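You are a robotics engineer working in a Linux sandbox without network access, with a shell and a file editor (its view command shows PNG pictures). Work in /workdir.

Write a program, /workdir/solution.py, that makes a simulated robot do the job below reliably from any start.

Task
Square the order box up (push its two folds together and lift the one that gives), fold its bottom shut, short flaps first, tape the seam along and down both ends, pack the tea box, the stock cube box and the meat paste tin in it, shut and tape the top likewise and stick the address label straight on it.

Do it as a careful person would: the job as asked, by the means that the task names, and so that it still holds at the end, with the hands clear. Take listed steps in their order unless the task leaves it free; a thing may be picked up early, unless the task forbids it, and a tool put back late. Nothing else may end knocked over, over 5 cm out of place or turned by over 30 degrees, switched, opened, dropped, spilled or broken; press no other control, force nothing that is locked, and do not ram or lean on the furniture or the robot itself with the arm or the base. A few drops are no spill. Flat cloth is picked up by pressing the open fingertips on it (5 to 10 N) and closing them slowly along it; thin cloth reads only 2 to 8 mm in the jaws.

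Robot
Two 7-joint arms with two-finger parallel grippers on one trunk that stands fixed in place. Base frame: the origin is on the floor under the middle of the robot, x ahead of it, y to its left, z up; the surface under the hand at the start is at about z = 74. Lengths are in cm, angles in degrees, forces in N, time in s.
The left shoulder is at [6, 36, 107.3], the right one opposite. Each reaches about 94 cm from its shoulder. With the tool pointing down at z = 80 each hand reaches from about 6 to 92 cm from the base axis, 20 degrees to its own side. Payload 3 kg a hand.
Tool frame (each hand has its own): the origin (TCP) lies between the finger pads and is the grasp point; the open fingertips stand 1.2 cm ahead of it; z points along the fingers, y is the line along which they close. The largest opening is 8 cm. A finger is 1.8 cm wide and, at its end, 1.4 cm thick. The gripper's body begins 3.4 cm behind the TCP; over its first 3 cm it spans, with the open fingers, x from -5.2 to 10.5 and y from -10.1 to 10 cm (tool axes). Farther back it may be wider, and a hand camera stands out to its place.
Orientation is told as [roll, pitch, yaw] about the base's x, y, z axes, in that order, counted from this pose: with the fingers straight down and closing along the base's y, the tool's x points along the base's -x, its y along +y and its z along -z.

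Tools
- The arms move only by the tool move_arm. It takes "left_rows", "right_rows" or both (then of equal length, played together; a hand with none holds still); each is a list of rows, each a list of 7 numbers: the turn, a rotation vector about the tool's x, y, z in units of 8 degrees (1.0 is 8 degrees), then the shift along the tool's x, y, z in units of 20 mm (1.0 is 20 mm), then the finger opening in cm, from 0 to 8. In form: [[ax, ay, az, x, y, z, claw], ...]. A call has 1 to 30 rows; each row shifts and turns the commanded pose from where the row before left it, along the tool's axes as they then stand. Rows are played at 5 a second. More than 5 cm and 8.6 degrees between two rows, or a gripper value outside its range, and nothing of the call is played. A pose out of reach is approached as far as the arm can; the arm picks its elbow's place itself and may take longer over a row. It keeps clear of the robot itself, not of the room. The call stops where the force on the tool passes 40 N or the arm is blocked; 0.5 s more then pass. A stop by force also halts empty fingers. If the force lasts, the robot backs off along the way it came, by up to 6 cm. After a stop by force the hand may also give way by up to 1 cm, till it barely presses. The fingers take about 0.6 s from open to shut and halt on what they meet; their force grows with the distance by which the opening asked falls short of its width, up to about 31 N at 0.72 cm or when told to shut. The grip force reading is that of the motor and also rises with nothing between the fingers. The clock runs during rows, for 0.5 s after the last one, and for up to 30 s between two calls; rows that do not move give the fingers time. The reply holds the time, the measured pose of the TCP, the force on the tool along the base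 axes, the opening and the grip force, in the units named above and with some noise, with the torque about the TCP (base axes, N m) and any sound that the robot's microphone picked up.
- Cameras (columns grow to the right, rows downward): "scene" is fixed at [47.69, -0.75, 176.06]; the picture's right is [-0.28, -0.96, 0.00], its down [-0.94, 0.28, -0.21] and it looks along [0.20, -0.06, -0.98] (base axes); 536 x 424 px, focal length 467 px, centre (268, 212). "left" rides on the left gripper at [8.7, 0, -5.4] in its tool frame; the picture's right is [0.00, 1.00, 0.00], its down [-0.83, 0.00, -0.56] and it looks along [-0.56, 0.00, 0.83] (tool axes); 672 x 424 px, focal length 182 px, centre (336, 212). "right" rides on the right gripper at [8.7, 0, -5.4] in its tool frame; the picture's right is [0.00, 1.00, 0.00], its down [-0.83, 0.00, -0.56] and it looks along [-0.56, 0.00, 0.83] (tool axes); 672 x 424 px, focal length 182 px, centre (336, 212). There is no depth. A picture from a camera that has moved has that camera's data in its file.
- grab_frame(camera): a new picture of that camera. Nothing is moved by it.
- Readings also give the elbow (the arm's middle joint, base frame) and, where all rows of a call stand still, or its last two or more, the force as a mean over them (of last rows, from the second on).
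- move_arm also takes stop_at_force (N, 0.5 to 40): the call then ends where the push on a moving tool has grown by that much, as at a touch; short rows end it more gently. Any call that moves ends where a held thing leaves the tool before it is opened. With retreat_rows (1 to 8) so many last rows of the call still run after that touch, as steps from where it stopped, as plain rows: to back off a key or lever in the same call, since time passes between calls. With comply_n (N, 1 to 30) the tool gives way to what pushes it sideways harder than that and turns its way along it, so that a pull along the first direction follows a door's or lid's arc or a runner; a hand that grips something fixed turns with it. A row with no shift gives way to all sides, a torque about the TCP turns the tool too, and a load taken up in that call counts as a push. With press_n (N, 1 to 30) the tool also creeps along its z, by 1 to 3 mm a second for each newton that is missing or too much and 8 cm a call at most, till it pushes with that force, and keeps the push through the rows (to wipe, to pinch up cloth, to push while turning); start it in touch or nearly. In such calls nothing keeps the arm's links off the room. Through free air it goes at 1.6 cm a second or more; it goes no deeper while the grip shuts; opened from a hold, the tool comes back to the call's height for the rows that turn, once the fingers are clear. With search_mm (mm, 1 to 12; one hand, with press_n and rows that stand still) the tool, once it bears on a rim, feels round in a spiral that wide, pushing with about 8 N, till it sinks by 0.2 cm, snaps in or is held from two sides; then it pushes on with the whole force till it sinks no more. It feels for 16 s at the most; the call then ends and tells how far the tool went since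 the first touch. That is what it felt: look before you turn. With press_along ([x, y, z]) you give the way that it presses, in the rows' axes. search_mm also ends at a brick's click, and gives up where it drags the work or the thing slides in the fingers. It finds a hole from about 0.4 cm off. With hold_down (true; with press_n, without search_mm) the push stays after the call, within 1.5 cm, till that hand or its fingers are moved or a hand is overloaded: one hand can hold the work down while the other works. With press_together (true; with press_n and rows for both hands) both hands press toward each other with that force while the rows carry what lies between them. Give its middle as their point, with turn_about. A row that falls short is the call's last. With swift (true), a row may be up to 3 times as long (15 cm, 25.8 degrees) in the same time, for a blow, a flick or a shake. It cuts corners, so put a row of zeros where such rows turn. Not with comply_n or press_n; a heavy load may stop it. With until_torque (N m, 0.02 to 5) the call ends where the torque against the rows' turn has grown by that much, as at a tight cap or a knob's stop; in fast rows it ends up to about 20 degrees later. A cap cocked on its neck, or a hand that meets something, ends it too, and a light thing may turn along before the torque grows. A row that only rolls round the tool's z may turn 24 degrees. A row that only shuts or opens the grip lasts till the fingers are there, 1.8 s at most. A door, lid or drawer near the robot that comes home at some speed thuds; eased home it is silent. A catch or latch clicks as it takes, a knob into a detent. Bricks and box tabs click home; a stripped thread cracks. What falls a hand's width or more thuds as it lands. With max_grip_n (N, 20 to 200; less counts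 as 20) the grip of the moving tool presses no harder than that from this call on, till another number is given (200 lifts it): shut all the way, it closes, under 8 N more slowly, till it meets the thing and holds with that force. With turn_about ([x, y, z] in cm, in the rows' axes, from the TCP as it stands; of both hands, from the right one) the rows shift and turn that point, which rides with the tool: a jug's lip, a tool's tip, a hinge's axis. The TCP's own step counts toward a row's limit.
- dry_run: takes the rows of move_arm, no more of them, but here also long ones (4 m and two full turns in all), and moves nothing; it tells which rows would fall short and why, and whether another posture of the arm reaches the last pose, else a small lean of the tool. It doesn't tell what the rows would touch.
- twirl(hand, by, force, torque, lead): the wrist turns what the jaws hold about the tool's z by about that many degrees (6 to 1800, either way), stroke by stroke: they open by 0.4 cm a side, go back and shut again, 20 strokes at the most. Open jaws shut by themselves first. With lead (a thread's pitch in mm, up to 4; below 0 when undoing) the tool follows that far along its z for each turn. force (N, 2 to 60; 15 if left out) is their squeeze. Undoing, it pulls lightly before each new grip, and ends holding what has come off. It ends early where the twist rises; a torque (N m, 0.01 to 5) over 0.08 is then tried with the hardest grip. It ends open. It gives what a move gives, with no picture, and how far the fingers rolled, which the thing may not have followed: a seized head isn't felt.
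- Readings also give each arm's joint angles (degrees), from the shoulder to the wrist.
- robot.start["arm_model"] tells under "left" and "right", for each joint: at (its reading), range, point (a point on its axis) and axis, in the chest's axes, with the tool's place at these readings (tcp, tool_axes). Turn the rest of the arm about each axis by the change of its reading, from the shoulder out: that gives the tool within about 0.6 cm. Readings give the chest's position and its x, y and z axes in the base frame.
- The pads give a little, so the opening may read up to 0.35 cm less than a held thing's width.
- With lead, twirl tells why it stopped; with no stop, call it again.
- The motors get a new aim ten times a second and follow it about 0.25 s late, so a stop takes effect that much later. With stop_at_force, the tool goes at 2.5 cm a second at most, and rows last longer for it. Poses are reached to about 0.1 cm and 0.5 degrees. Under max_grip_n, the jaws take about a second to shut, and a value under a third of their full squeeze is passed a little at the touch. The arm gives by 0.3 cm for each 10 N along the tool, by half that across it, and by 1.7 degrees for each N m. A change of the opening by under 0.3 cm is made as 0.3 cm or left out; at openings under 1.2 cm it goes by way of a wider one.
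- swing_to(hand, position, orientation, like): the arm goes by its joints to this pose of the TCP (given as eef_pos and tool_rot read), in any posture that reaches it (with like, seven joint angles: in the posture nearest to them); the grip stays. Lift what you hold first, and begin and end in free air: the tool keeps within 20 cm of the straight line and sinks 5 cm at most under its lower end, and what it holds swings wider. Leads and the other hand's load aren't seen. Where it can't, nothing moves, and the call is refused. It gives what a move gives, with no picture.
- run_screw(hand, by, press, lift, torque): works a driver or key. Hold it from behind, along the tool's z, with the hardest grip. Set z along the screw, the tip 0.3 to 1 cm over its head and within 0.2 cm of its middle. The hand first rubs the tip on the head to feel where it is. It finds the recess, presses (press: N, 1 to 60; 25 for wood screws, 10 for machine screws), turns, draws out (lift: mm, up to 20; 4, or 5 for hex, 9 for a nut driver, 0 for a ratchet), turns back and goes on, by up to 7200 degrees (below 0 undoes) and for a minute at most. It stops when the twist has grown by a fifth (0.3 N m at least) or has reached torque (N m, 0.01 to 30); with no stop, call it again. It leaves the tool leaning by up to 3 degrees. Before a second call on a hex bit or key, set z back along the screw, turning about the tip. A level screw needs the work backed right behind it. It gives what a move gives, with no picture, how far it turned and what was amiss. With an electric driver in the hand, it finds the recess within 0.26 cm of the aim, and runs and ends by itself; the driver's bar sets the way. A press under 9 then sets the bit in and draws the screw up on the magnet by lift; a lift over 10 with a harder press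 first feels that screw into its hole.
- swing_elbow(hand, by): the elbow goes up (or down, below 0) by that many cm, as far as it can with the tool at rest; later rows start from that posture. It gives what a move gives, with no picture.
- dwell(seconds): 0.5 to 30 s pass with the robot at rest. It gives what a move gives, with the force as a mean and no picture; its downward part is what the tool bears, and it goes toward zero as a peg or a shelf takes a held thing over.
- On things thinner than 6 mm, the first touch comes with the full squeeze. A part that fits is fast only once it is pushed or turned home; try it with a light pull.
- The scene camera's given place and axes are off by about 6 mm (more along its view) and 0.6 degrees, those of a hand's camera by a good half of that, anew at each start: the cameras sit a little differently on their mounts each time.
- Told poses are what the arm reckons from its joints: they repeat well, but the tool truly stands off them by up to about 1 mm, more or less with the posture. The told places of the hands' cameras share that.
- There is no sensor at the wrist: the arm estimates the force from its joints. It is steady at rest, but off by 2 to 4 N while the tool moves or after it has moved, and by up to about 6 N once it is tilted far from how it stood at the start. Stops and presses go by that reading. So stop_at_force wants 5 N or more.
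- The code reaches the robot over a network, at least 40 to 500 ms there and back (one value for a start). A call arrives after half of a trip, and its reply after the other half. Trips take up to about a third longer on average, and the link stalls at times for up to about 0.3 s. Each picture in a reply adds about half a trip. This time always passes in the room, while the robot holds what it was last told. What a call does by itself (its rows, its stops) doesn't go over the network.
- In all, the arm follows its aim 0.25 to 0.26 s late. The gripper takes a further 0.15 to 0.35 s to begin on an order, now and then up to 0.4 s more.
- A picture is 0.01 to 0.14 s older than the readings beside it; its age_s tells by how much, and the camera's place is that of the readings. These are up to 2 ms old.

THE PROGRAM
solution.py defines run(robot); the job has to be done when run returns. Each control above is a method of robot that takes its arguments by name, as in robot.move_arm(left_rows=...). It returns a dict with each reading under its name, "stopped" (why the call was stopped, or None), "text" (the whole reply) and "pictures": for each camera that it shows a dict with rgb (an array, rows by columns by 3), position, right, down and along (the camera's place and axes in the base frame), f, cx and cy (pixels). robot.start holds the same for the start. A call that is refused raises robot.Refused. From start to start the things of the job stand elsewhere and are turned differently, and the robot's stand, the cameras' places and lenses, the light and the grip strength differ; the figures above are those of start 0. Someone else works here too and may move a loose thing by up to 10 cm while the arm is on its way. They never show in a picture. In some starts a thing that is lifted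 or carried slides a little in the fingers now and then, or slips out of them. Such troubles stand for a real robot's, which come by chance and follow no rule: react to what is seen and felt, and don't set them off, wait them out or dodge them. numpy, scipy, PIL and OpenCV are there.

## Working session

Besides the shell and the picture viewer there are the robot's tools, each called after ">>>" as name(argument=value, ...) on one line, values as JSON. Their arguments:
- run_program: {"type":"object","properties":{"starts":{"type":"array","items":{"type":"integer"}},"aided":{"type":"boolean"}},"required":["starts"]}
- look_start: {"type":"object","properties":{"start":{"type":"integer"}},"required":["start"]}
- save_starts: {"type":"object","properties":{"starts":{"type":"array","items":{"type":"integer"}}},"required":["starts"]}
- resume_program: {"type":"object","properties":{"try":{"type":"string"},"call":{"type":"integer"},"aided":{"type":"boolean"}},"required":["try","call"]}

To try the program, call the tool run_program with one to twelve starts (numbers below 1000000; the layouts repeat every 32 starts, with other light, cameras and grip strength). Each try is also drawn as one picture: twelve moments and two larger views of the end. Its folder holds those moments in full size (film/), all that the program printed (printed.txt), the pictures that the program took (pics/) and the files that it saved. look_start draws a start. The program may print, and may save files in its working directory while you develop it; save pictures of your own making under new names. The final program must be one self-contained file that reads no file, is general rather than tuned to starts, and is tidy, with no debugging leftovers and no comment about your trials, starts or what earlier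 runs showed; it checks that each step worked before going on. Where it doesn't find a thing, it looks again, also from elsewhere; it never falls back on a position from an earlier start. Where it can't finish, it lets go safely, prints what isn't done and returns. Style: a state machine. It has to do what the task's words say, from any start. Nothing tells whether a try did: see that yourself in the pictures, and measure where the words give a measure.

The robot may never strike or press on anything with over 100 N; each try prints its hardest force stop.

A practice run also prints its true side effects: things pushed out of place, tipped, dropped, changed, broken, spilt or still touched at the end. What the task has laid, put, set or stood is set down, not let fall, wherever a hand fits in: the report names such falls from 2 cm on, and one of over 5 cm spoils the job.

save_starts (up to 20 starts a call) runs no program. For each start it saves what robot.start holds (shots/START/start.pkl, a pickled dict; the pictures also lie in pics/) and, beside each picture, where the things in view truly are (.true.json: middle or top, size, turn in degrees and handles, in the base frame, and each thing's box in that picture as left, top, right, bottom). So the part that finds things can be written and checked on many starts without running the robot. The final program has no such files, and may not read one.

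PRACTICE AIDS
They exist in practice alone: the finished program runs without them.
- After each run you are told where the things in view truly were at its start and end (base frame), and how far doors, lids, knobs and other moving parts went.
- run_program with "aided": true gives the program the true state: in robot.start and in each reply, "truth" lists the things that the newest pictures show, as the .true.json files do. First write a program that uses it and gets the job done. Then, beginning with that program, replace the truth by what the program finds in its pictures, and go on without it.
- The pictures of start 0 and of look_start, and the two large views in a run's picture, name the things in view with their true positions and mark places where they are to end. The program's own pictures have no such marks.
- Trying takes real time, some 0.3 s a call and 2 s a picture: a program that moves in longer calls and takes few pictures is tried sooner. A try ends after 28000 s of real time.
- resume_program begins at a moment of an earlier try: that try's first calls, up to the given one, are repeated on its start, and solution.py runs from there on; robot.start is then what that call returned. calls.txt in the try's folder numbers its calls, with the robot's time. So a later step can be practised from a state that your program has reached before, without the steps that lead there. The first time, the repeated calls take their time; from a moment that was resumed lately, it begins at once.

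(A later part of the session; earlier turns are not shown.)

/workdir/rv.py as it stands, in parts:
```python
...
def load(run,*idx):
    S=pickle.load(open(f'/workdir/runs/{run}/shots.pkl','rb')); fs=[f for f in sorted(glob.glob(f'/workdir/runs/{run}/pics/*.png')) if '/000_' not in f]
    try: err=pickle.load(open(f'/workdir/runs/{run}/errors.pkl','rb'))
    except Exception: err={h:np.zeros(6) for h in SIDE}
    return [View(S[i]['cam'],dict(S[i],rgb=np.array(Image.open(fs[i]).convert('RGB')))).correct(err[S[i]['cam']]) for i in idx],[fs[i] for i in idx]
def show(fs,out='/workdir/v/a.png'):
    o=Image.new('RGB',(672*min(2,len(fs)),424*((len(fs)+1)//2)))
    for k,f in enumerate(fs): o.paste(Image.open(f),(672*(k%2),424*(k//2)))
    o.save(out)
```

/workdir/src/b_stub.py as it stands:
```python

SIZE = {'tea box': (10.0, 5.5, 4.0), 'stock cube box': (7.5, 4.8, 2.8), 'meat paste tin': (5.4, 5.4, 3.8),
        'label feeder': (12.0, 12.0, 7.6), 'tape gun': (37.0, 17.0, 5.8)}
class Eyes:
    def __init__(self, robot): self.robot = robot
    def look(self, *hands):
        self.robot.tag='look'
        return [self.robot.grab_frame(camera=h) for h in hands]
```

```bash
cd /workdir; cat src/d_dev.py; cat mk.py; cat rv.py; ls runs/091_start64; for s in 64 78 81 85; do echo ---- $s; cat runs/091_start$s/printed.txt | tail -30; done
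```

```text
# ================= development harness =================
import pickle, json, base64, traceback, sys
def astuple(s): return (s.x,s.y,s.yaw)+((1,) if s.fallen else ())
LOG=open('log.txt','w')
def log(*a): print(*a,file=LOG,flush=True)
def r1(v,n=1): return str(np.round(np.asarray(v,float),n).tolist()).replace(', ',',')
class Spy:
    def __init__(s,r,n=0):
        s.r=r; s.start=r.start; s.Refused=r.Refused; s.n=n; s.truth={}; s.npic=0; s.last=None; s.shots=[]; s.note(r.start); s.clock=r.start.get('clock',0); s.tag=''; s.held=s.start['left_wrist_force'][2]>10
    def note(s,o):
        for x in o.get('truth') or []: s.truth[x['name']]=x
    def __getattr__(s,k):
        f=getattr(s.r,k)
        def g(**kw):
            s.n+=1; o=f(**kw); s.note(o)
            if 'left_eef_pos' in o: s.last={a:b for a,b in o.items() if a.endswith(('eef_pos','tool_rot','width'))}
            s.clock=o.get('clock',s.clock)
            if k=='move_arm':
                t=f"{s.n} t{s.clock:.0f}"
                for h in SIDE:
                    if h+'_rows' in kw: t+=f" {h[0]}{r1(np.array(o[h+'_eef_pos'])-[0,0,74])} F{np.round(o[h+'_wrist_force']).astype(int).tolist()} w{o[h+'_width']:.2f}{' g%.0f'%o[h+'_grasp_force'] if o[h+'_grasp_force']>8 else ''}{r1(o[h+'_tool_rot']) if JOINTS else ''}".replace(', ',',')+(f" q{np.round(o[h+'_joint angles']).astype(int).tolist()}".replace(', ',',') if JOINTS or o['stopped'] and 'changed by' not in o['stopped'] else '')
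                if 'left_rows' not in kw and s.held: t+=f" L{np.round(o['left_wrist_force']).astype(int).tolist()}".replace(', ',',')
                if 'left_rows' in kw: s.held=o['left_wrist_force'][2]>10
                ex=[l for l in o['text'].split('\n') if not l.startswith(('left','right','chest','clock','stop'))]
                st=o['stopped'] or ''
                log(t,'TOUCH' if 'changed by as much' in st else st[:200],' | '.join(ex)[:200])
            elif k=='grab_frame':
                p=o['pictures'][kw['camera']]; s.npic+=1
                s.shots.append(dict(n=s.n,cam=kw['camera'],tag=s.tag,truth=o.get('truth'),known=dict(s.truth),last=s.last,**{a:np.array(p[a]) for a in ('position','right','down','along','f','cx','cy')}))
                pickle.dump(s.shots,open('shots.pkl','wb'))
            elif k in('swing_to','swing_elbow'): log(s.n,'swing',kw['hand'],np.round(o[kw['hand']+'_joint angles']).astype(int).tolist())
            elif k=='dry_run': log(s.n,'dry',o['text'][:150])
            return o
        return g
    def state(s):
        o=''
        for n,t in sorted(s.truth.items()):
            if 'now' in t and abs(t['now'])>1.5 and n not in('order box back wall','order box right wall'): o+=''.join(w[0] for w in n.split()[2:])+f"{t['now']:.0f} "
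        t=s.truth.get('order box')
        return o+str(t and (t['centre'],t['yaw'],t['tilt']))
def true_box(T,shape,near):
    t=T['order box']; c=np.array(t['centre'])
    if shape=='flat':
        a=t['yaw']+90; return Spot(*(c-8.5*heading(a+90))[:2],a)
    if shape=='lying':
        a=t['yaw']+90; return Spot(*(c-8.85*cosd(T['order box left wall']['now'])*heading(a+90))[:2],a)
    l,r,k=[np.array(T[f'order box {n} wall']['centre']) for n in ('left','right','back')]
    a=near.yaw+wrap(bearing(l-r)-near.yaw,180)
    return Spot(*((l+r)/2)[:2],a)
def true_thing(T,name):
    if name=='tape gun':
        t=T['red tape gun']; return Spot(*(np.array(t['handles'][0])+6.1*heading(t['yaw']))[:2],t['yaw'])
    if name=='label':
        t=T['address label']; return Spot(*t['centre'][:2],t['yaw']+90)
    t=T[name]; return Spot(*t['centre'][:2],t['yaw'])
# truth checks
SPY=None; SUP=[]
def _err(v,t,per=360):
    d=v.centre-t.centre; return r1([d@t.along,d@t.across,wrap(v.yaw-t.yaw,per)])
_locate=locate
def locate(*a,**k):
    o=_locate(*a,**k); SUP.append(r1(o[1],2)); return o
def _sup():
    o=''.join(SUP); SUP.clear(); return o
def _tag(views,t):
    for s in SPY.shots[-len(views):]: s['tag']=s['tag'] or t
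    pickle.dump(SPY.shots,open('shots.pkl','wb'))
_see_box,_see_thing,_see_label,_see_tape=see_box,see_thing,see_label,see_tape
THINGS=[]
def see_box(views,shapes,yaw,deck):
    if THINGS: log('   things',' '.join(THINGS)); THINGS.clear()
    o=_see_box(views,shapes,yaw,deck); _tag(views,f'box:{shapes[0]}:{int(deck<15)}'); e=''
    try: e='err'+_err(o[1],true_box(SPY.truth,o[0],o[1]),180)+' '+SPY.state()
    except Exception: pass
    log(f'   BOX p{SPY.npic-len(views)}',shapes[0],'->',o and (o[0]+r1(astuple(o[1]))),_sup(),e); return o
def see_thing(views,name,height=0.0,near=None,sure=0.68,anyhow=False):
    o=_see_thing(views,name,height,near,sure,anyhow); e=''
    try: e='err'+_err(o,true_thing(SPY.truth,name),1 if 'tin' in name else 180)
    except Exception: pass
    if near and sure==0.68 and sys._getframe(1).f_code.co_name=='see': THINGS.append(f"{name.split()[0]}{_sup()}{e if o else '-'}"+(f' MOVED {o.distance(near):.1f}' if o and o.distance(near)>1.5 else '')); return o
    _tag(views,'thing:'+name)
    t=SPY.truth.get({'tape gun':'red tape gun'}.get(name,name))
    log(f'   THING p{SPY.npic-len(views)}',name,o and r1(astuple(o)),_sup(),e,t and (t['centre'],t['yaw'],t['tilt'])); return o
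def see_label(views,near,height):
    o=_see_label(views,near,height); e=''; _tag(views,'label')
    try: e='err'+_err(o,true_thing(SPY.truth,'label'),180)
    except Exception: pass
    t=SPY.truth.get('address label')
    log(f'   LABEL p{SPY.npic-len(views)}',o and r1(astuple(o)),_sup(),e,t and (t['centre'],t['yaw'],t['tilt'])); return o
def see_tape(views,box,deck):
    o=_see_tape(views,box,deck); _tag(views,'tape'); log(f'   TAPE p{SPY.npic-len(views)}',o); return o or TRUE
_see_gun_slip=see_gun_slip
def see_gun_slip(views,pose):
    o=_see_gun_slip(views,pose); _tag(views,'slip'); t=SPY.truth.get('red tape gun'); e=''
    if t:
        c,h=[(np.array(q)-pose[0])@pose[1] for q in (t['centre'],t['handles'][0])]; d=unit((h-c)*(1,0,1)); e=f"true {r1(h*(1,0,1)-6.1*d)} {np.degrees(np.arctan2(-d[2],d[0])):.1f}"
    log(f'   SLIP p{SPY.npic-1}',o and (r1(o[0]),round(np.degrees(np.arctan2(o[1][0,2],o[1][0,0])),1)),_sup(),e); return o
def in_hand(job,hand,name,tag):
    spy=job.arms.robot
    if not spy.truth or not TRUE: return
    job.cameras.look(hand); _tag([0],'held:'+tag); t=spy.truth.get(name); p,R=job.arms.pose(hand)
    if t: log(f'   HELD p{spy.npic-1}',tag,r1((np.array(t['centre'])-p)@R),[r1((np.array(h)-p)@R) for h in t.get('handles',[])],t['yaw'],t['tilt'])
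_move=Arms.move
def move(s,path,*a,**k):
    ok=_move(s,path,*a,**k)
    if not ok and not s.reading['stopped']:
        for h in path[-1]:
            miss=np.linalg.norm(s.pose(h)[0]-path[-1][h][0])
            if miss>1:
                t=s.robot.r.dry_run(**{h+'_rows':s.rows(h,[path[-1][h]])})['text']; s.robot.n+=1
                log(f'   SHORT {h} by {miss:.1f} q',np.round(s.reading[h+'_joint angles']).astype(int).tolist(),'elbow',r1(s.reading[h+'_elbow'],0),t[:300].replace('\n',' | '))
    return ok
Arms.move=move
class DevJob(Job):
    def step(s,state):
        spy=s.arms.robot
        d={k:v for k,v in s.__dict__.items() if k not in('arms','cameras')}
        e=dict(errors=s.cameras.errors)
        blob=plain(dict(state=state,job=d,eyes=e,claw=s.arms.claw,aim=s.arms.aim,reading={k:v for k,v in s.arms.reading.items() if k not in('pictures','truth','arm_model')},truth=spy.truth,n=spy.n))
        pickle.dump(blob,open(f'state_{spy.n}.pkl','wb'))
        log(f'== {state} call {spy.n} t{spy.clock:.0f}')
        if state in STOP and s.started: raise SystemExit
        s.started=True
        try: return super().step(state)
        except Setback as e:
            log('SETBACK',e)
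            if HALT: print('SETBACK',state,e); raise SystemExit
            raise
    def hold_edge(s):
        in_hand(s,'right','red tape gun','gun mid'); super().hold_edge()
    def run_tape(s):
        super().run_tape(); in_hand(s,'right','red tape gun','gun done')
    def stow(s,name,entry,goal):
        in_hand(s,STOWAGE[name].hand,name,name); super().stow(name,entry,goal)
    def calibrate(s):
        o=super().calibrate(); pickle.dump(s.cameras.errors,open('errors.pkl','wb')); log('   CAL',s.table_edge,[r1(e,2) for e in s.cameras.errors.values()]); return o
def plain(x):
    if isinstance(x,Spot): return ('Spot',x.x,x.y,x.yaw,x.fallen)
    if isinstance(x,dict): return {k:plain(v) for k,v in x.items()}
    return x
def unplain(x):
    if isinstance(x,tuple) and len(x) in(4,5) and isinstance(x[0],str) and x[0]=='Spot': return Spot(*x[1:])
    if isinstance(x,dict): return {k:unplain(v) for k,v in x.items()}
    return x
def run(robot):
    B=unplain(pickle.loads(base64.b64decode(RESUME))) if RESUME else None
    if B: B["job"]["bumps"]=Counter(B["job"].get("bumps",{}))
    if B: B["job"]["strips"]=Counter(B["job"].get("strips",{}))
    if B and B["job"].get("blank"): B["job"].setdefault("table_edge",B["job"]["blank"].x-19)
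    if B: B["job"].setdefault("handled",{'tape gun'} if B["job"]["gun_home"] else set())
    spy=Spy(robot,B['n'] if B else 0)
    if B: spy.start=B['reading']; spy.truth={**B['truth'],**spy.truth}
    job=DevJob(spy)
    globals()['SPY']=spy
    if B:
        job.__dict__.update(B['job']); job.cameras.__dict__.update(B['eyes']); job.arms.claw=B['claw']; job.arms.aim=B['aim']
    job.started=False
    try:
        if 'experiment' in globals(): experiment(job,spy)
        else: job.run(*([B['state']] if B else []))
    except SystemExit: pass
    except Exception: print(traceback.format_exc()[-900:])
    log('END',spy.state())
import sys,argparse,base64,glob,os
p=argparse.ArgumentParser(); p.add_argument('-r',nargs=2); p.add_argument('--stop',default=''); p.add_argument('--final',action='store_true'); p.add_argument('--see',action='store_true'); p.add_argument('--go',action='store_true'); p.add_argument('-j',action='store_true'); p.add_argument('-e')
a=p.parse_args(); S='/workdir/src/'
vis='b_vision.py' if os.path.exists(S+'b_vision.py') else 'b_stub.py'
s=''.join(open(S+f).read() for f in ('a_base.py',vis,'c_job.py'))
if not a.final:
    R=''
    if a.r:
        d="/workdir/runs/"+a.r[0]; R=base64.b64encode(open(f'{d}/state_{a.r[1]}.pkl','rb').read()).decode(); print(d,a.r[1])
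    s+=f"\nRESUME={R!r}; STOP={a.stop.split(',')!r}; TRUE={not a.see}; HALT={not a.go}; JOINTS={a.j}\n"+open(S+'d_dev.py').read()
    if a.e: s+=open(a.e).read()
open('/workdir/solution.py','w').write(s); compile(s,'solution.py','exec')
import pickle,glob
from PIL import Image
for f in ('a_base','b_vision','c_job'): exec(open(f'/workdir/src/{f}.py').read())
def load(run,*idx):
    S=pickle.load(open(f'/workdir/runs/{run}/shots.pkl','rb')); fs=[f for f in sorted(glob.glob(f'/workdir/runs/{run}/pics/*.png')) if '/000_' not in f]
    try: err=pickle.load(open(f'/workdir/runs/{run}/errors.pkl','rb'))
    except Exception: err={h:np.zeros(6) for h in SIDE}
    return [View(S[i]['cam'],dict(S[i],rgb=np.array(Image.open(fs[i]).convert('RGB')))).correct(err[S[i]['cam']]) for i in idx],[fs[i] for i in idx]
def show(fs,out='/workdir/v/a.png'):
    o=Image.new('RGB',(672*min(2,len(fs)),424*((len(fs)+1)//2)))
    for k,f in enumerate(fs): o.paste(Image.open(f),(672*(k%2),424*(k//2)))
    o.save(out)
calls.txt
errors.pkl
film
film.png
log.txt
pics
printed.txt
shots.pkl
solution.py
state_0.pkl
state_100.pkl
state_158.pkl
state_166.pkl
state_169.pkl
state_18.pkl
state_186.pkl
state_209.pkl
state_228.pkl
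state_247.pkl
state_269.pkl
state_291.pkl
state_315.pkl
state_334.pkl
state_36.pkl
state_391.pkl
state_401.pkl
state_421.pkl
state_432.pkl
state_443.pkl
state_455.pkl
state_467.pkl
state_479.pkl
state_51.pkl
state_65.pkl
state_80.pkl
---- 64
pack: stopped in row 4 (right hand): the held thing left the tool; the commanded pose is now the measured one
pack: the meat paste tin slipped from the jaws
tidy_gun: stopped in row 2 (right hand): the force on the tool passed its limit at 40 N (the readings are from after the stop); the commanded pose is now the measured one
tidy_gun: stopped in row 2 (right hand): the force on the tool passed its limit at 49 N (the readings are from after the stop); the commanded pose is now the measured one
tidy_gun: stopped in row 2 (right hand): the force on the tool passed its limit at 44 N (the readings are from after the stop); the commanded pose is now the measured one
tidy_gun: the hand came down on the tape gun
tidy_gun: the hand came down on the tape gun
tidy_gun: the hand came down on the tape gun
tidy_gun: the hand came down on the tape gun
Not done: stick the label on
---- 78
pack: the meat paste tin slipped from the jaws
smooth_label: the label is not on the box
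label: the label is not to be seen
label: the label is not to be seen
label: the label is not to be seen
label: the label is not to be seen
label: the label is not to be seen
label: the label is not to be seen
Not done: stick the label on
---- 81
inspect_tape: the box had to be slid back to its place
inspect_tape: the seam needed another strip of tape
inspect_tape: the box had to be slid back to its place
inspect_tape: the seam needed another strip of tape
Not done: tape the top
---- 85
tape: the tape gun slipped from the jaws
tape: stopped in row 9 (right hand): the held thing left the tool; the commanded pose is now the measured one
tape: an arm did not reach its place
tape: an arm did not reach its place
tape: an arm did not reach its place
tape: an arm did not reach its place
tape: an arm did not reach its place
Not done: tape the bottom, pack the goods, fold the top shut, tape the top, stick the label on
```

```bash
cd /workdir; awk '/== label/,0' runs/091_start78/log.txt | cut -c1-230 | head -60
```

```text
== label call 427 t790
428 t792 l[49.0,13.7,39.0] F[1,0,-1] w7.98[-0.2,-20.0,0.5] q[13,-23,16,139,-4,46,32] r[49.0,-30.2,39.0] F[0,2,-2] w8.00[0.3,-20.0,-0.4] q[-15,-35,22,148,15,46,-3]  
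   things tape[0.98,0.98]err[0.0,-0.1,0.2] label[0.49,0.31]-
   BOX p107 shut -> shut[62.0,-8.3,-13.2] [0.92,0.88] err[0.1,0.1,-0.8] bbf90 btf90 fbf90 ftf90 lbf90 ltf99 lw89 rbf90 rtf90 ([60.2, -16.9, 79.2], 168.0, 90)
431 t794 l[49.0,13.8,39.0] F[1,0,-1] w7.98[-0.2,-20.0,0.0] q[13,-23,16,139,-4,46,31] r[49.0,-30.2,39.0] F[0,2,-2] w8.00[0.3,-20.1,0.1] q[-15,-35,21,148,15,46,-4]  
   LABEL p109 [78.5,35.2,-7.4] [1.0,1.0] err[-0.1,0.2,0.6] ([78.6, 35.0, 81.5], -98.0, 0)
434 t797 l[69.1,36.5,20.0] F[1,2,-1] w4.98[39.9,0.3,-97.4] q[-16,21,7,129,-49,-12,-57]  
   LABEL p111 [78.4,35.0,-7.8] [1.0] err[-0.2,0.0,0.2] ([78.6, 35.0, 81.5], -98.0, 0)
436 t804 l[73.9,35.7,8.9] F[0,0,1] w4.98[39.9,0.3,-98.0] q[-1,41,-7,115,-39,-20,-61]  
437 t806 l[74.6,35.6,10.4] F[1,1,0] w4.98[39.9,0.3,-98.0] q[-3,40,-5,114,-41,-18,-60]  
438 t807 l[74.5,35.6,10.4] F[1,1,0] w2.59[40.0,0.3,-98.0] q[-3,40,-5,115,-41,-18,-60]  
439 t808 l[74.4,35.6,10.4] F[-1,1,0] w0.03 g24[39.9,0.2,-97.9] q[-3,40,-5,115,-41,-18,-60]  
440 t811 l[74.4,35.6,13.7] F[2,0,0] w0.03 g24[39.9,0.3,-98.0] q[-8,35,0,116,-44,-14,-59]  
441 t814 l[70.4,36.2,24.4] F[2,2,-2] w0.03 g24[39.9,0.3,-97.9] q[-38,19,32,128,-44,-3,-65]  
442 t817 l[62.0,-3.9,22.4] F[1,2,1] w0.03 g24[45.2,-0.2,-103.1] q[77,31,-48,120,-37,-4,-23]  
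443 t823 l[59.8,-3.3,13.7] F[0,2,-2] w0.03 g25[30.5,0.0,-103.2] q[53,31,-20,118,-31,5,-34]  
444 t824 l[59.8,-3.4,13.7] F[2,0,-2] w2.54[30.3,-0.2,-103.2] q[52,30,-19,118,-31,6,-35]  
445 t827 l[57.8,-2.9,17.3] F[0,0,-1] w2.54[30.4,-0.1,-103.2] q[54,24,-20,123,-32,8,-34]  
446 t828 l[57.7,-2.9,25.2] F[2,1,-1] w2.54[30.3,-0.2,-103.2] q[51,14,-15,123,-28,18,-41]  
== smooth_label call 446 t828
447 t832 l[49.1,13.8,39.1] F[2,-1,0] w8.00[0.4,-19.9,-0.2] q[48,-23,-17,137,-23,49,44] r[49.0,-30.3,39.0] F[2,2,-1] w8.00[-0.4,-20.0,-0.2] q[-15,-35,22,148,14,46,-3]  
   things tape[0.98,0.97]err[0.0,-0.0,0.1] label[0.95,0.62]err[-0.1,0.4,-89.2]
   BOX p112 shut -> shut[61.8,-8.2,-12.6] [0.82,0.86] err[0.1,0.1,-0.0] bbf90 btf90 fbf90 ftf90 lbf90 ltf99 lw89 rbf90 rtf90 ([60.0, -16.9, 79.2], 168.0, 90)
   LABEL p114 None [0.0,0.0]  ([50.7, 9.9, 107.8], 0.0, 90)
SETBACK the label is not on the box
452 t835 l[49.1,13.8,39.1] F[2,-1,0] w8.00[0.4,-19.9,-0.2] q[48,-23,-17,137,-23,49,44]  
453 t836 r[49.0,-30.3,39.0] F[2,2,-1] w8.00[-0.4,-20.0,-0.2] q[-15,-35,22,148,14,46,-3]  
454 t837 l[49.1,13.8,39.1] F[2,-1,0] w8.00[0.4,-19.9,-0.2] q[48,-23,-17,137,-23,49,44] r[49.0,-30.3,39.0] F[2,2,-1] w8.00[-0.4,-20.0,-0.2] q[-15,-35,22,148,14,46,-3]  
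== label call 454 t837
455 t838 l[49.0,13.7,39.0] F[1,-1,1] w8.00[-0.4,-20.0,0.1] q[48,-23,-17,138,-22,49,44] r[49.0,-30.3,39.0] F[0,2,-1] w8.00[0.1,-20.0,0.0] q[-15,-35,21,148,15,46,-3]  
   things tape[0.98,0.99]err[0.0,-0.1,0.1] label[1.0,0.57]err[-0.1,0.6,-88.3]
   BOX p116 shut -> shut[61.8,-8.1,-11.9] [0.7,0.85] err[0.1,0.2,0.6] bbf90 btf90 fbf90 ftf90 lbf90 ltf99 lw89 rbf90 rtf90 ([60.0, -16.9, 79.2], 168.0, 90)
458 t840 l[49.0,13.9,39.1] F[2,0,1] w8.00[0.4,-19.9,-0.2] q[48,-23,-17,138,-23,50,44] r[49.0,-30.1,39.0] F[0,1,-3] w8.00[0.1,-20.1,0.0] q[-15,-35,22,148,14,46,-3]  
   LABEL p118 None [0.0,0.0]  ([50.3, 9.9, 107.7], 0.0, 90)
461 t843 l[55.9,25.8,38.0] F[1,1,-1] w8.00[-0.4,-12.3,0.1] q[47,-18,-32,131,-15,53,23] r[55.9,-42.2,38.0] F[1,2,-1] w8.00[0.0,-12.0,-0.1] q[-22,-16,14,132,7,52,-12]  
   LABEL p120 None [0.0,0.0]  ([56.5, 21.9, 106.5], 0.0, 90)
464 t846 l[44.1,8.9,43.9] F[-1,0,0] w8.00[0.1,-21.6,0.1] q[51,-27,-10,134,-22,58,52] r[44.2,-25.2,44.0] F[1,1,-3] w8.00[-0.2,-21.6,0.3] q[-11,-47,24,147,17,56,2]  
   LABEL p122 None [0.0,0.0]  ([45.4, 5.2, 112.6], 0.0, 88)
SETBACK the label is not to be seen
467 t848 l[44.1,8.9,43.9] F[-1,0,0] w8.00[0.1,-21.6,0.1] q[51,-27,-10,134,-22,58,52]  
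468 t850 r[44.1,-25.3,44.0] F[2,2,-2] w8.00[-0.2,-21.6,0.3] q[-11,-47,24,147,17,56,2]  
469 t851 l[44.1,8.9,43.9] F[-1,0,0] w8.00[0.1,-21.6,0.0] q[51,-27,-10,134,-22,58,52] r[44.1,-25.3,44.0] F[2,2,-2] w8.00[-0.2,-21.6,0.3] q[-11,-47,24,147,17,56,2]  
== label call 469 t851
470 t852 l[48.9,13.8,39.0] F[1,1,0] w8.00[0.2,-20.2,-0.1] q[48,-23,-17,138,-23,49,44] r[49.0,-30.1,39.0] F[2,1,0] w8.00[0.0,-20.4,0.0] q[-15,-36,22,148,15,46,-3]  
   things tape[0.98,1.0]err[0.0,-0.0,0.1] label[0.96,0.68]err[-0.2,0.7,-84.0]
   BOX p124 shut -> shut[61.8,-8.2,-12.1] [0.77,0.84] err[0.1,0.2,0.5] bbf90 btf90 fbf90 ftf90 lbf90 ltf99 lw89 rbf90 rtf90 ([60.0, -16.9, 79.2], 168.0, 90)
473 t855 l[49.0,13.8,38.9] F[1,1,0] w8.00[-0.2,-19.8,0.0] q[48,-23,-17,138,-22,49,44] r[49.0,-30.2,39.0] F[1,1,0] w8.00[0.0,-20.0,0.0] q[-15,-35,22,148,15,46,-3]  
   LABEL p126 None [0.0,0.0]  ([50.0, 9.9, 107.6], 0.0, 90)
476 t858 l[55.9,25.8,38.1] F[2,1,0] w8.00[0.1,-12.2,0.3] q[47,-18,-32,130,-16,54,23] r[55.9,-42.1,38.1] F[2,1,-2] w8.00[0.1,-11.9,-0.1] q[-23,-16,14,132,7,52,-12]  
   LABEL p128 None [0.0,0.0]  ([56.3, 22.0, 106.7], 0.0, 88)
479 t861 l[44.1,9.0,44.0] F[0,0,-2] w8.00[-0.1,-22.1,-0.3] q[51,-27,-9,135,-22,57,51] r[44.1,-25.2,43.9] F[1,1,-1] w8.00[0.1,-22.0,0.2] q[-12,-47,24,147,17,56,2]  
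   LABEL p130 None [0.0,0.0]  ([45.4, 5.2, 112.7], 0.0, 88)
SETBACK the label is not to be seen
482 t863 l[44.0,9.0,44.0] F[1,0,-2] w8.00[-0.1,-22.1,-0.3] q[51,-27,-9,135,-22,57,51]  
483 t865 r[44.1,-25.3,43.9] F[1,2,-2] w8.00[0.1,-22.0,0.2] q[-12,-47,24,147,17,56,1]  
484 t866 l[44.0,9.0,44.0] F[1,0,-2] w8.00[-0.1,-22.1,-0.3] q[51,-27,-9,135,-22,57,51] r[44.1,-25.3,43.9] F[1,2,-2] w8.00[0.1,-22.0,0.2] q[-12,-47,24,147,17,56,1]  
== label call 484 t866
485 t867 l[49.0,13.8,39.0] F[-1,0,1] w8.00[0.0,-19.6,-0.1] q[48,-23,-16,138,-22,49,44] r[49.0,-30.1,39.0] F[-2,1,-2] w8.00[0.2,-19.8,-0.1] q[-16,-35,22,147,15,47,-3]  
   things tape[0.96,1.0]err[-0.0,-0.0,0.1] label[0.97,0.65]err[-0.2,0.7,-84.0]
   BOX p132 shut -> shut[61.8,-8.3,-13.0] [0.91,0.86] err[0.1,0.1,-0.4] bbf90 btf90 fbf90 ftf90 lbf90 ltf99 lw89 rbf90 rtf90 ([60.0, -16.9, 79.2], 168.0, 90)
```

View /workdir/runs/091_start78/film.png

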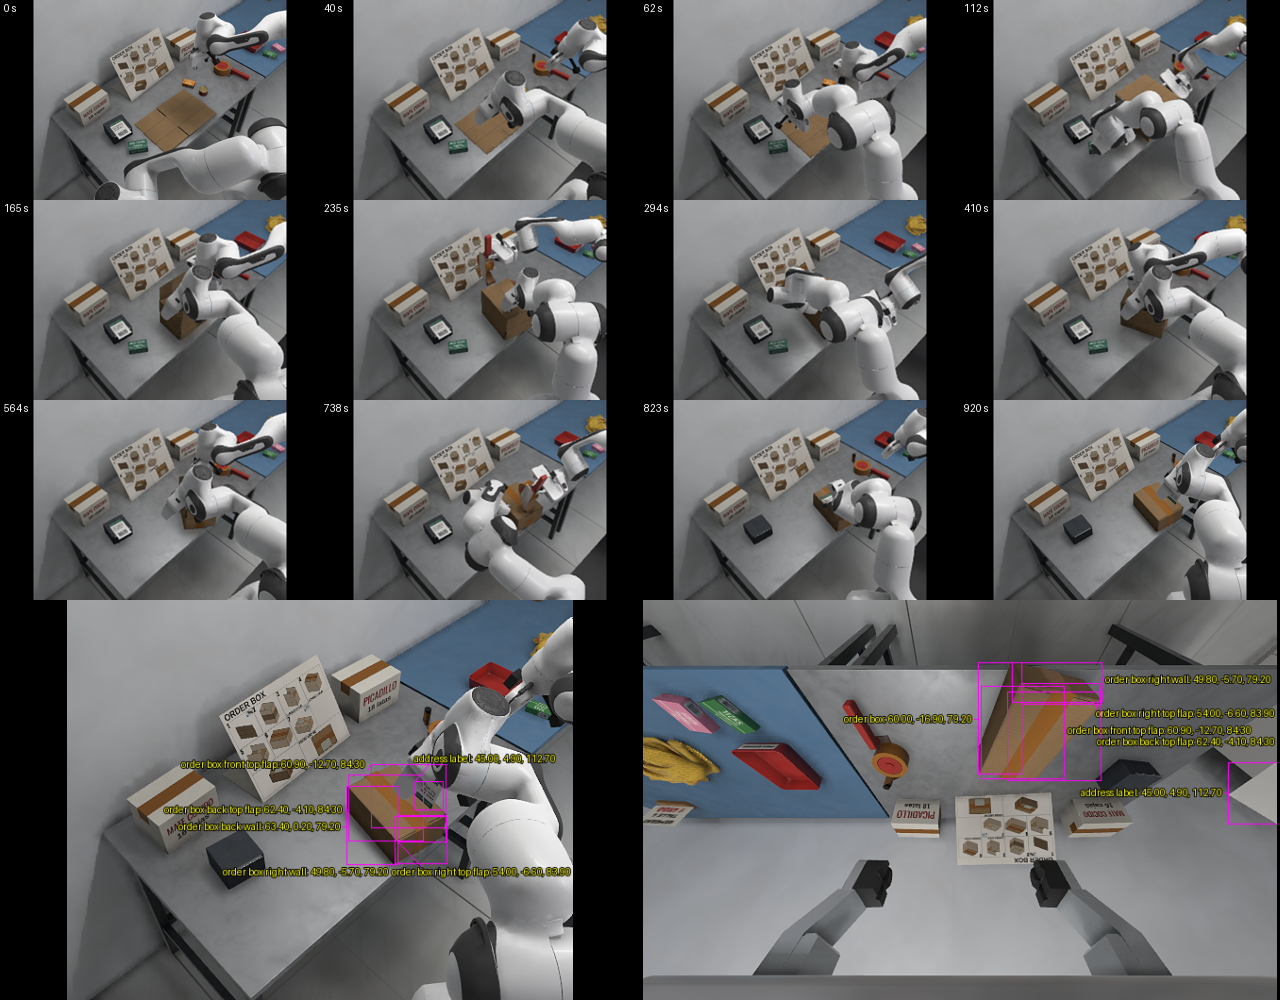

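```bash
cd /workdir; ls runs/091_start78/film; python - <<'E'
from rv import *
V,fs=load('091_start78',111,112,113,114)
show(fs)
E
for s in 67 68 70 71 76 79 89 92; do echo $s; awk '/== label/,/== smooth/' runs/091_start$s/log.txt | grep -A7 "LABEL" | tail -9 | cut -c1-120| sed -n '1p;2p;5p;8p;9p'; grep LABEL runs/091_start$s/log.txt | tail -2 | cut -c1-150; done
```

```text
00_0s.png
01_40s.png
02_62s.png
03_112s.png
04_165s.png
05_235s.png
06_294s.png
07_410s.png
08_564s.png
09_738s.png
10_823s.png
11_920s.png
67
391 t760 l[71.1,14.5,19.8] F[-3,-1,1] w4.97[39.7,0.2,-83.2] q[7,25,10,112,-76,18,1]  
   LABEL p96 [80.8,15.4,6.1] [1.0] err[-0.2,-0.2,0.1] ([81.0, 15.6, 81.5], -84.0, 0)
395 t770 l[76.8,15.2,10.0] F[0,0,1] w2.48[39.8,0.2,-83.6] q[8,44,6,96,-84,16,6]  
398 t777 l[72.7,14.7,24.0] F[-1,-1,1] w0.03 g39[39.8,0.2,-83.5] q[3,23,14,111,-67,20,-10]  
399 t779 l[62.1,-5.4,22.5] F[0,1,0] w0.03 g39[45.2,0.0,-102.5] q[20,25,16,110,-87,20,8]  
   LABEL p99 [63.5,-5.9,-12.6] [1.0,1.0] err[-0.3,-0.1,0.4] ([63.8, -5.9, 84.5], -103.0, 0)
   LABEL p103 [63.2,-5.8,-12.1] [1.0,1.0] err[-0.3,-0.1,-0.1] ([63.5, -5.8, 84.5], -102.0, 0)
68
374 t720 l[63.8,16.3,19.9] F[1,1,-2] w5.00[40.1,0.0,-87.7] q[3,16,12,125,-91,13,12]  
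   LABEL p96 [73.4,16.6,1.7] [1.0] err[-0.2,-0.2,-0.3] ([73.6, 16.8, 81.5], -88.0, 0)
378 t730 l[69.3,16.5,10.2] F[2,2,-2] w2.99[40.0,-0.1,-88.4] q[3,35,11,110,-107,14,24]  
381 t737 l[65.2,16.4,24.2] F[1,2,-3] w0.03 g39[40.0,-0.1,-88.4] q[0,12,14,126,-76,13,-4]  
382 t740 l[62.3,-5.2,22.3] F[0,3,0] w0.03 g39[44.6,0.0,-102.4] q[16,26,20,110,-87,22,6]  
   LABEL p99 [63.4,-5.2,-11.7] [1.0,1.0] err[-0.2,-0.0,0.3] ([63.6, -5.2, 84.5], -102.0, 0)
   LABEL p103 [63.8,-5.2,-12.6] [1.0,1.0] err[-0.2,-0.1,-0.6] ([64.0, -5.2, 84.5], -102.0, 0)
70
416 t742 l[63.9,45.4,20.0] F[0,0,-1] w4.97[40.0,0.2,-115.9] q[100,-31,-112,139,7,-1,-146]  
   LABEL p107 [72.5,41.2,-27.0] [0.88] err[0.1,-0.1,-0.0] ([72.5, 41.3, 81.5], -117.0, 0)
420 t751 l[68.9,43.1,10.3] F[0,0,-1] w2.62[40.0,0.2,-116.9] q[124,-45,-133,127,3,-8,-147]  
423 t758 l[65.1,44.9,24.3] F[1,2,0] w0.03 g41[40.0,0.2,-116.9] q[96,-27,-105,136,9,6,-145]  
424 t764 l[62.5,-4.0,22.5] F[0,1,-1] w0.03 g40[45.1,0.0,-102.6] q[150,-71,-96,115,-121,66,-6]  
   LABEL p110 [63.8,-4.3,-12.2] [1.0,1.0] err[-0.1,0.0,-0.2] ([63.9, -4.4, 84.5], -102.0, 0)
   LABEL p114 [63.5,-4.3,-12.0] [1.0,1.0] err[-0.1,0.0,0.0] ([63.6, -4.3, 84.5], -102.0, 0)
71
387 t693 l[76.4,16.4,19.8] F[0,1,0] w4.96[39.9,0.2,-81.7] q[1,32,14,103,-72,21,-7]  
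   LABEL p96 [86.0,17.6,7.7] [1.0] err[-0.1,-0.1,-0.3] ([86.1, 17.7, 81.5], -82.0, 0)
391 t702 l[82.0,17.2,10.3] F[1,1,-2] w2.46[39.9,0.1,-82.0] q[4,50,10,86,-76,18,-5]  
394 t709 l[77.9,16.7,24.3] F[-1,1,-1] w0.03 g22[39.9,0.0,-81.9] q[-3,30,19,101,-65,24,-16]  
395 t711 l[61.7,-4.4,22.3] F[-1,3,-1] w0.03 g22[45.0,0.1,-103.2] q[15,24,20,112,-90,20,8]  
   LABEL p99 [63.0,-4.9,-13.0] [0.98,1.0] err[-0.2,-0.0,0.0] ([63.2, -4.9, 84.5], -103.0, 0)
   LABEL p103 [63.0,-4.9,-13.0] [1.0,1.0] err[-0.2,0.0,0.0] ([63.2, -4.9, 84.5], -103.0, 0)
76
382 t708 l[51.3,21.1,20.0] F[-1,2,-3] w4.90[40.1,-0.3,-80.2] q[-7,-3,22,148,-99,14,30]  
   LABEL p100 [60.7,22.6,9.5] [0.98] err[0.1,-0.1,-0.5] ([60.6, 22.6, 81.5], -80.0, 0)
386 t718 l[56.5,21.9,10.3] F[-5,3,0] w2.94[40.1,-0.3,-80.6] q[-7,19,21,135,-122,23,47]  
389 t725 l[52.6,21.2,24.2] F[-1,1,-2] w0.02 g43[40.0,-0.3,-80.6] q[-6,-9,19,149,-82,12,11]  
390 t727 l[62.3,-4.0,22.2] F[-1,3,0] w0.02 g43[45.0,0.2,-102.7] q[8,26,28,112,-92,23,8]  
   LABEL p103 [63.7,-4.0,-12.1] [1.0,1.0] err[-0.1,0.1,-0.1] ([63.8, -4.1, 84.5], -102.0, 0)
   LABEL p107 [63.7,-4.0,-12.0] [1.0,1.0] err[-0.1,0.1,-0.0] ([63.7, -4.1, 84.5], -102.0, 0)
79
487 t945 l[69.7,32.8,19.8] F[-1,0,2] w4.98[39.8,0.1,-89.8] q[4,22,-12,119,-87,-7,-5]  
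   LABEL p127 [79.5,32.7,-0.3] [0.98] err[0.0,-0.3,-0.3] ([79.5, 33.0, 81.5], -90.0, 0)
491 t955 l[75.4,32.8,10.0] F[-2,1,1] w2.51[39.8,0.1,-90.0] q[-5,42,0,97,-113,-3,19]  
494 t963 l[71.3,32.9,24.1] F[-1,1,2] w0.04 g30[39.8,0.0,-90.0] q[-17,18,13,123,-60,0,-36]  
495 t966 l[61.7,-3.3,22.3] F[-3,2,1] w0.04 g30[45.3,0.0,-100.9] q[21,22,13,113,-88,19,11]  
   LABEL p130 [62.6,-3.3,-9.7] [1.0,1.0] err[-0.2,-0.0,0.3] ([62.8, -3.3, 84.5], -100.0, 0)
   LABEL p134 [62.8,-3.3,-9.7] [1.0,1.0] err[-0.2,-0.0,0.3] ([63.0, -3.3, 84.5], -100.0, 0)
89
417 t771 l[60.0,22.9,19.9] F[-1,-1,0] w4.90[40.4,-0.2,-90.4] q[-11,10,18,132,-110,7,23]  
   LABEL p110 [69.5,22.9,-0.1] [0.98] err[-0.0,-0.1,-0.1] ([69.5, 23.0, 81.5], -90.0, 0)
421 t781 l[65.4,22.8,10.1] F[0,-2,-1] w2.46[40.1,-0.3,-89.9] q[-12,31,20,118,-125,14,34]  
424 t788 l[61.3,22.8,24.1] F[0,-1,-2] w0.03 g29[40.1,-0.3,-89.9] q[-10,6,16,134,-87,5,1]  
425 t790 l[62.0,-3.1,22.3] F[1,-1,0] w0.03 g29[44.9,0.3,-103.1] q[9,24,26,113,-92,22,8]  
   LABEL p113 [63.3,-3.0,-12.6] [1.0,1.0] err[-0.1,0.1,0.4] ([63.4, -3.1, 84.5], -103.0, 0)
   LABEL p117 [63.8,-3.1,-13.1] [0.98,1.0] err[-0.1,0.1,-0.1] ([63.9, -3.2, 84.5], -103.0, 0)
92
378 t674 l[70.3,16.3,19.9] F[0,0,-2] w5.00[39.9,-0.2,-64.0] q[3,25,18,112,-74,35,14]  
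   LABEL p98 [78.8,20.3,25.8] [1.0] err[-0.0,-0.0,-0.2] ([78.8, 20.4, 81.5], -64.0, 0)
382 t683 l[75.3,18.6,10.2] F[2,1,0] w2.98[40.0,-0.2,-64.0] q[4,41,13,100,-83,31,19]  
385 t690 l[71.5,16.9,24.2] F[0,0,-2] w0.03 g35[39.9,-0.2,-64.0] q[0,22,21,111,-68,37,6]  
386 t692 l[62.1,-3.9,22.4] F[0,2,-1] w0.03 g35[45.2,0.1,-103.1] q[11,25,24,112,-91,21,8]  
   LABEL p101 [63.0,-4.1,-13.0] [1.0,1.0] err[-0.1,-0.0,0.0] ([63.1, -4.1, 84.5], -103.0, 0)
   LABEL p105 [63.1,-4.0,-12.5] [0.98,1.0] err[-0.1,0.1,0.5] ([63.2, -4.1, 84.5], -103.0, 0)
```

View /workdir/v/a.png

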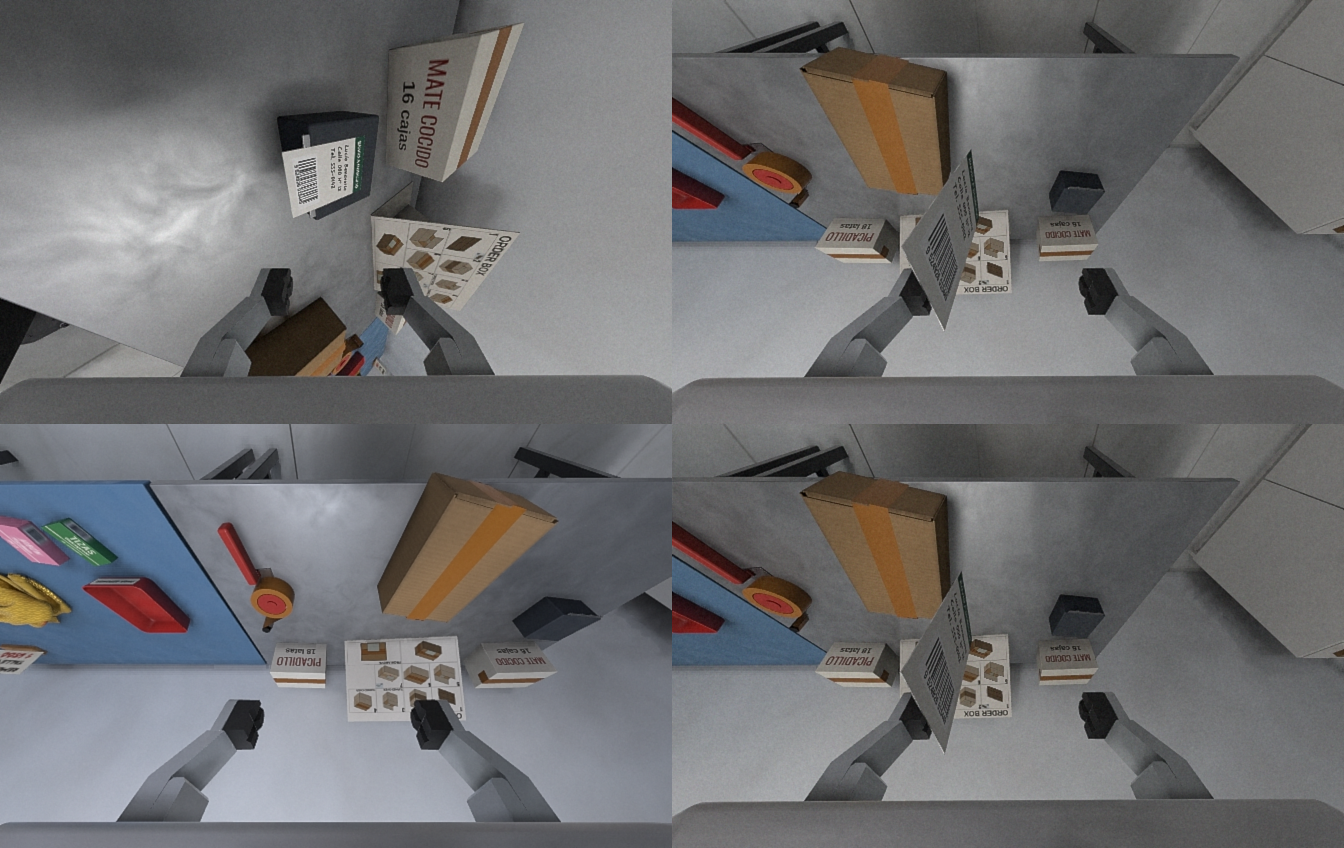

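```bash
cd /workdir; for s in 78 67 68 70 71 76 79 89 92; do echo $s; awk '/== label/,/== smooth/' runs/091_start$s/log.txt | awk '/== smooth/{exit} {print}' | tail -5 | cut -c1-120 | head -3; done; python - <<'E'
from PIL import Image
im=Image.open('/workdir/runs/091_start78/film/10_823s.png'); print(im.size)
w,h=im.size
im.crop((int(w*.4),int(h*.25),int(w*.85),int(h*.75))).resize((1000,880),Image.LANCZOS).save('/workdir/v/a.png')
E
```

```text
78
442 t817 l[62.0,-3.9,22.4] F[1,2,1] w0.03 g24[45.2,-0.2,-103.1] q[77,31,-48,120,-37,-4,-23]  
443 t823 l[59.8,-3.3,13.7] F[0,2,-2] w0.03 g25[30.5,0.0,-103.2] q[53,31,-20,118,-31,5,-34]  
444 t824 l[59.8,-3.4,13.7] F[2,0,-2] w2.54[30.3,-0.2,-103.2] q[52,30,-19,118,-31,6,-35]  
67
399 t779 l[62.1,-5.4,22.5] F[0,1,0] w0.03 g39[45.2,0.0,-102.5] q[20,25,16,110,-87,20,8]  
400 t785 l[60.0,-5.0,13.9] F[0,-1,3] w0.03 g39[30.2,-0.1,-102.7] q[14,33,23,110,-70,22,-9]  
401 t786 l[60.0,-5.0,13.8] F[-1,0,1] w2.51[30.2,-0.1,-102.8] q[14,34,23,110,-71,22,-9]  
68
382 t740 l[62.3,-5.2,22.3] F[0,3,0] w0.03 g39[44.6,0.0,-102.4] q[16,26,20,110,-87,22,6]  
383 t745 l[60.2,-4.7,13.7] F[1,2,-1] w0.03 g39[30.0,0.3,-102.5] q[13,34,24,110,-71,23,-10]  
384 t747 l[60.2,-4.7,13.6] F[1,0,-1] w2.52[30.0,0.3,-102.5] q[13,34,24,110,-71,23,-10]  
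70
424 t764 l[62.5,-4.0,22.5] F[0,1,-1] w0.03 g40[45.1,0.0,-102.6] q[150,-71,-96,115,-121,66,-6]  
425 t769 l[60.5,-3.6,13.8] F[1,0,0] w0.03 g40[30.1,-0.1,-102.7] q[152,-77,-100,112,-112,67,-11]  
426 t771 l[60.5,-3.6,13.8] F[-1,0,0] w2.54[30.0,-0.1,-102.7] q[152,-77,-100,112,-112,67,-11]  
71
395 t711 l[61.7,-4.4,22.3] F[-1,3,-1] w0.03 g22[45.0,0.1,-103.2] q[15,24,20,112,-90,20,8]  
396 t717 l[59.7,-3.9,13.6] F[1,1,0] w0.03 g22[30.2,0.0,-103.3] q[10,33,26,112,-74,23,-8]  
397 t718 l[59.7,-3.9,13.7] F[0,1,0] w2.55[30.2,0.0,-103.3] q[10,33,26,112,-74,22,-8]  
76
390 t727 l[62.3,-4.0,22.2] F[-1,3,0] w0.02 g43[45.0,0.2,-102.7] q[8,26,28,112,-92,23,8]  
391 t733 l[60.3,-3.5,13.8] F[-1,0,2] w0.02 g43[30.2,0.0,-102.8] q[6,34,30,112,-76,24,-8]  
392 t735 l[60.3,-3.5,13.8] F[0,0,-2] w2.52[30.4,0.1,-102.8] q[6,34,30,112,-76,24,-8]  
79
495 t966 l[61.7,-3.3,22.3] F[-3,2,1] w0.04 g30[45.3,0.0,-100.9] q[21,22,13,113,-88,19,11]  
496 t972 l[59.7,-2.9,13.6] F[-2,2,2] w0.04 g30[30.2,0.1,-101.2] q[16,31,18,114,-70,20,-8]  
497 t973 l[59.6,-2.9,13.6] F[-1,2,2] w2.55[30.1,0.1,-101.2] q[16,31,18,114,-70,20,-8]  
89
425 t790 l[62.0,-3.1,22.3] F[1,-1,0] w0.03 g29[44.9,0.3,-103.1] q[9,24,26,113,-92,22,8]  
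426 t796 l[59.9,-2.6,13.6] F[-1,0,-1] w0.03 g29[29.9,0.3,-103.2] q[5,34,30,113,-76,24,-8]  
427 t797 l[59.9,-2.6,13.7] F[-1,0,-1] w2.53[29.9,0.3,-103.2] q[5,34,30,113,-76,24,-8]  
92
386 t692 l[62.1,-3.9,22.4] F[0,2,-1] w0.03 g35[45.2,0.1,-103.1] q[11,25,24,112,-91,21,8]  
387 t698 l[60.1,-3.4,13.7] F[1,0,-1] w0.03 g35[29.9,-0.1,-103.1] q[7,34,29,112,-75,24,-9]  
388 t699 l[60.1,-3.4,13.7] F[1,0,-1] w2.53[29.9,-0.1,-103.1] q[7,34,29,112,-75,24,-9]  
(640, 400)
```

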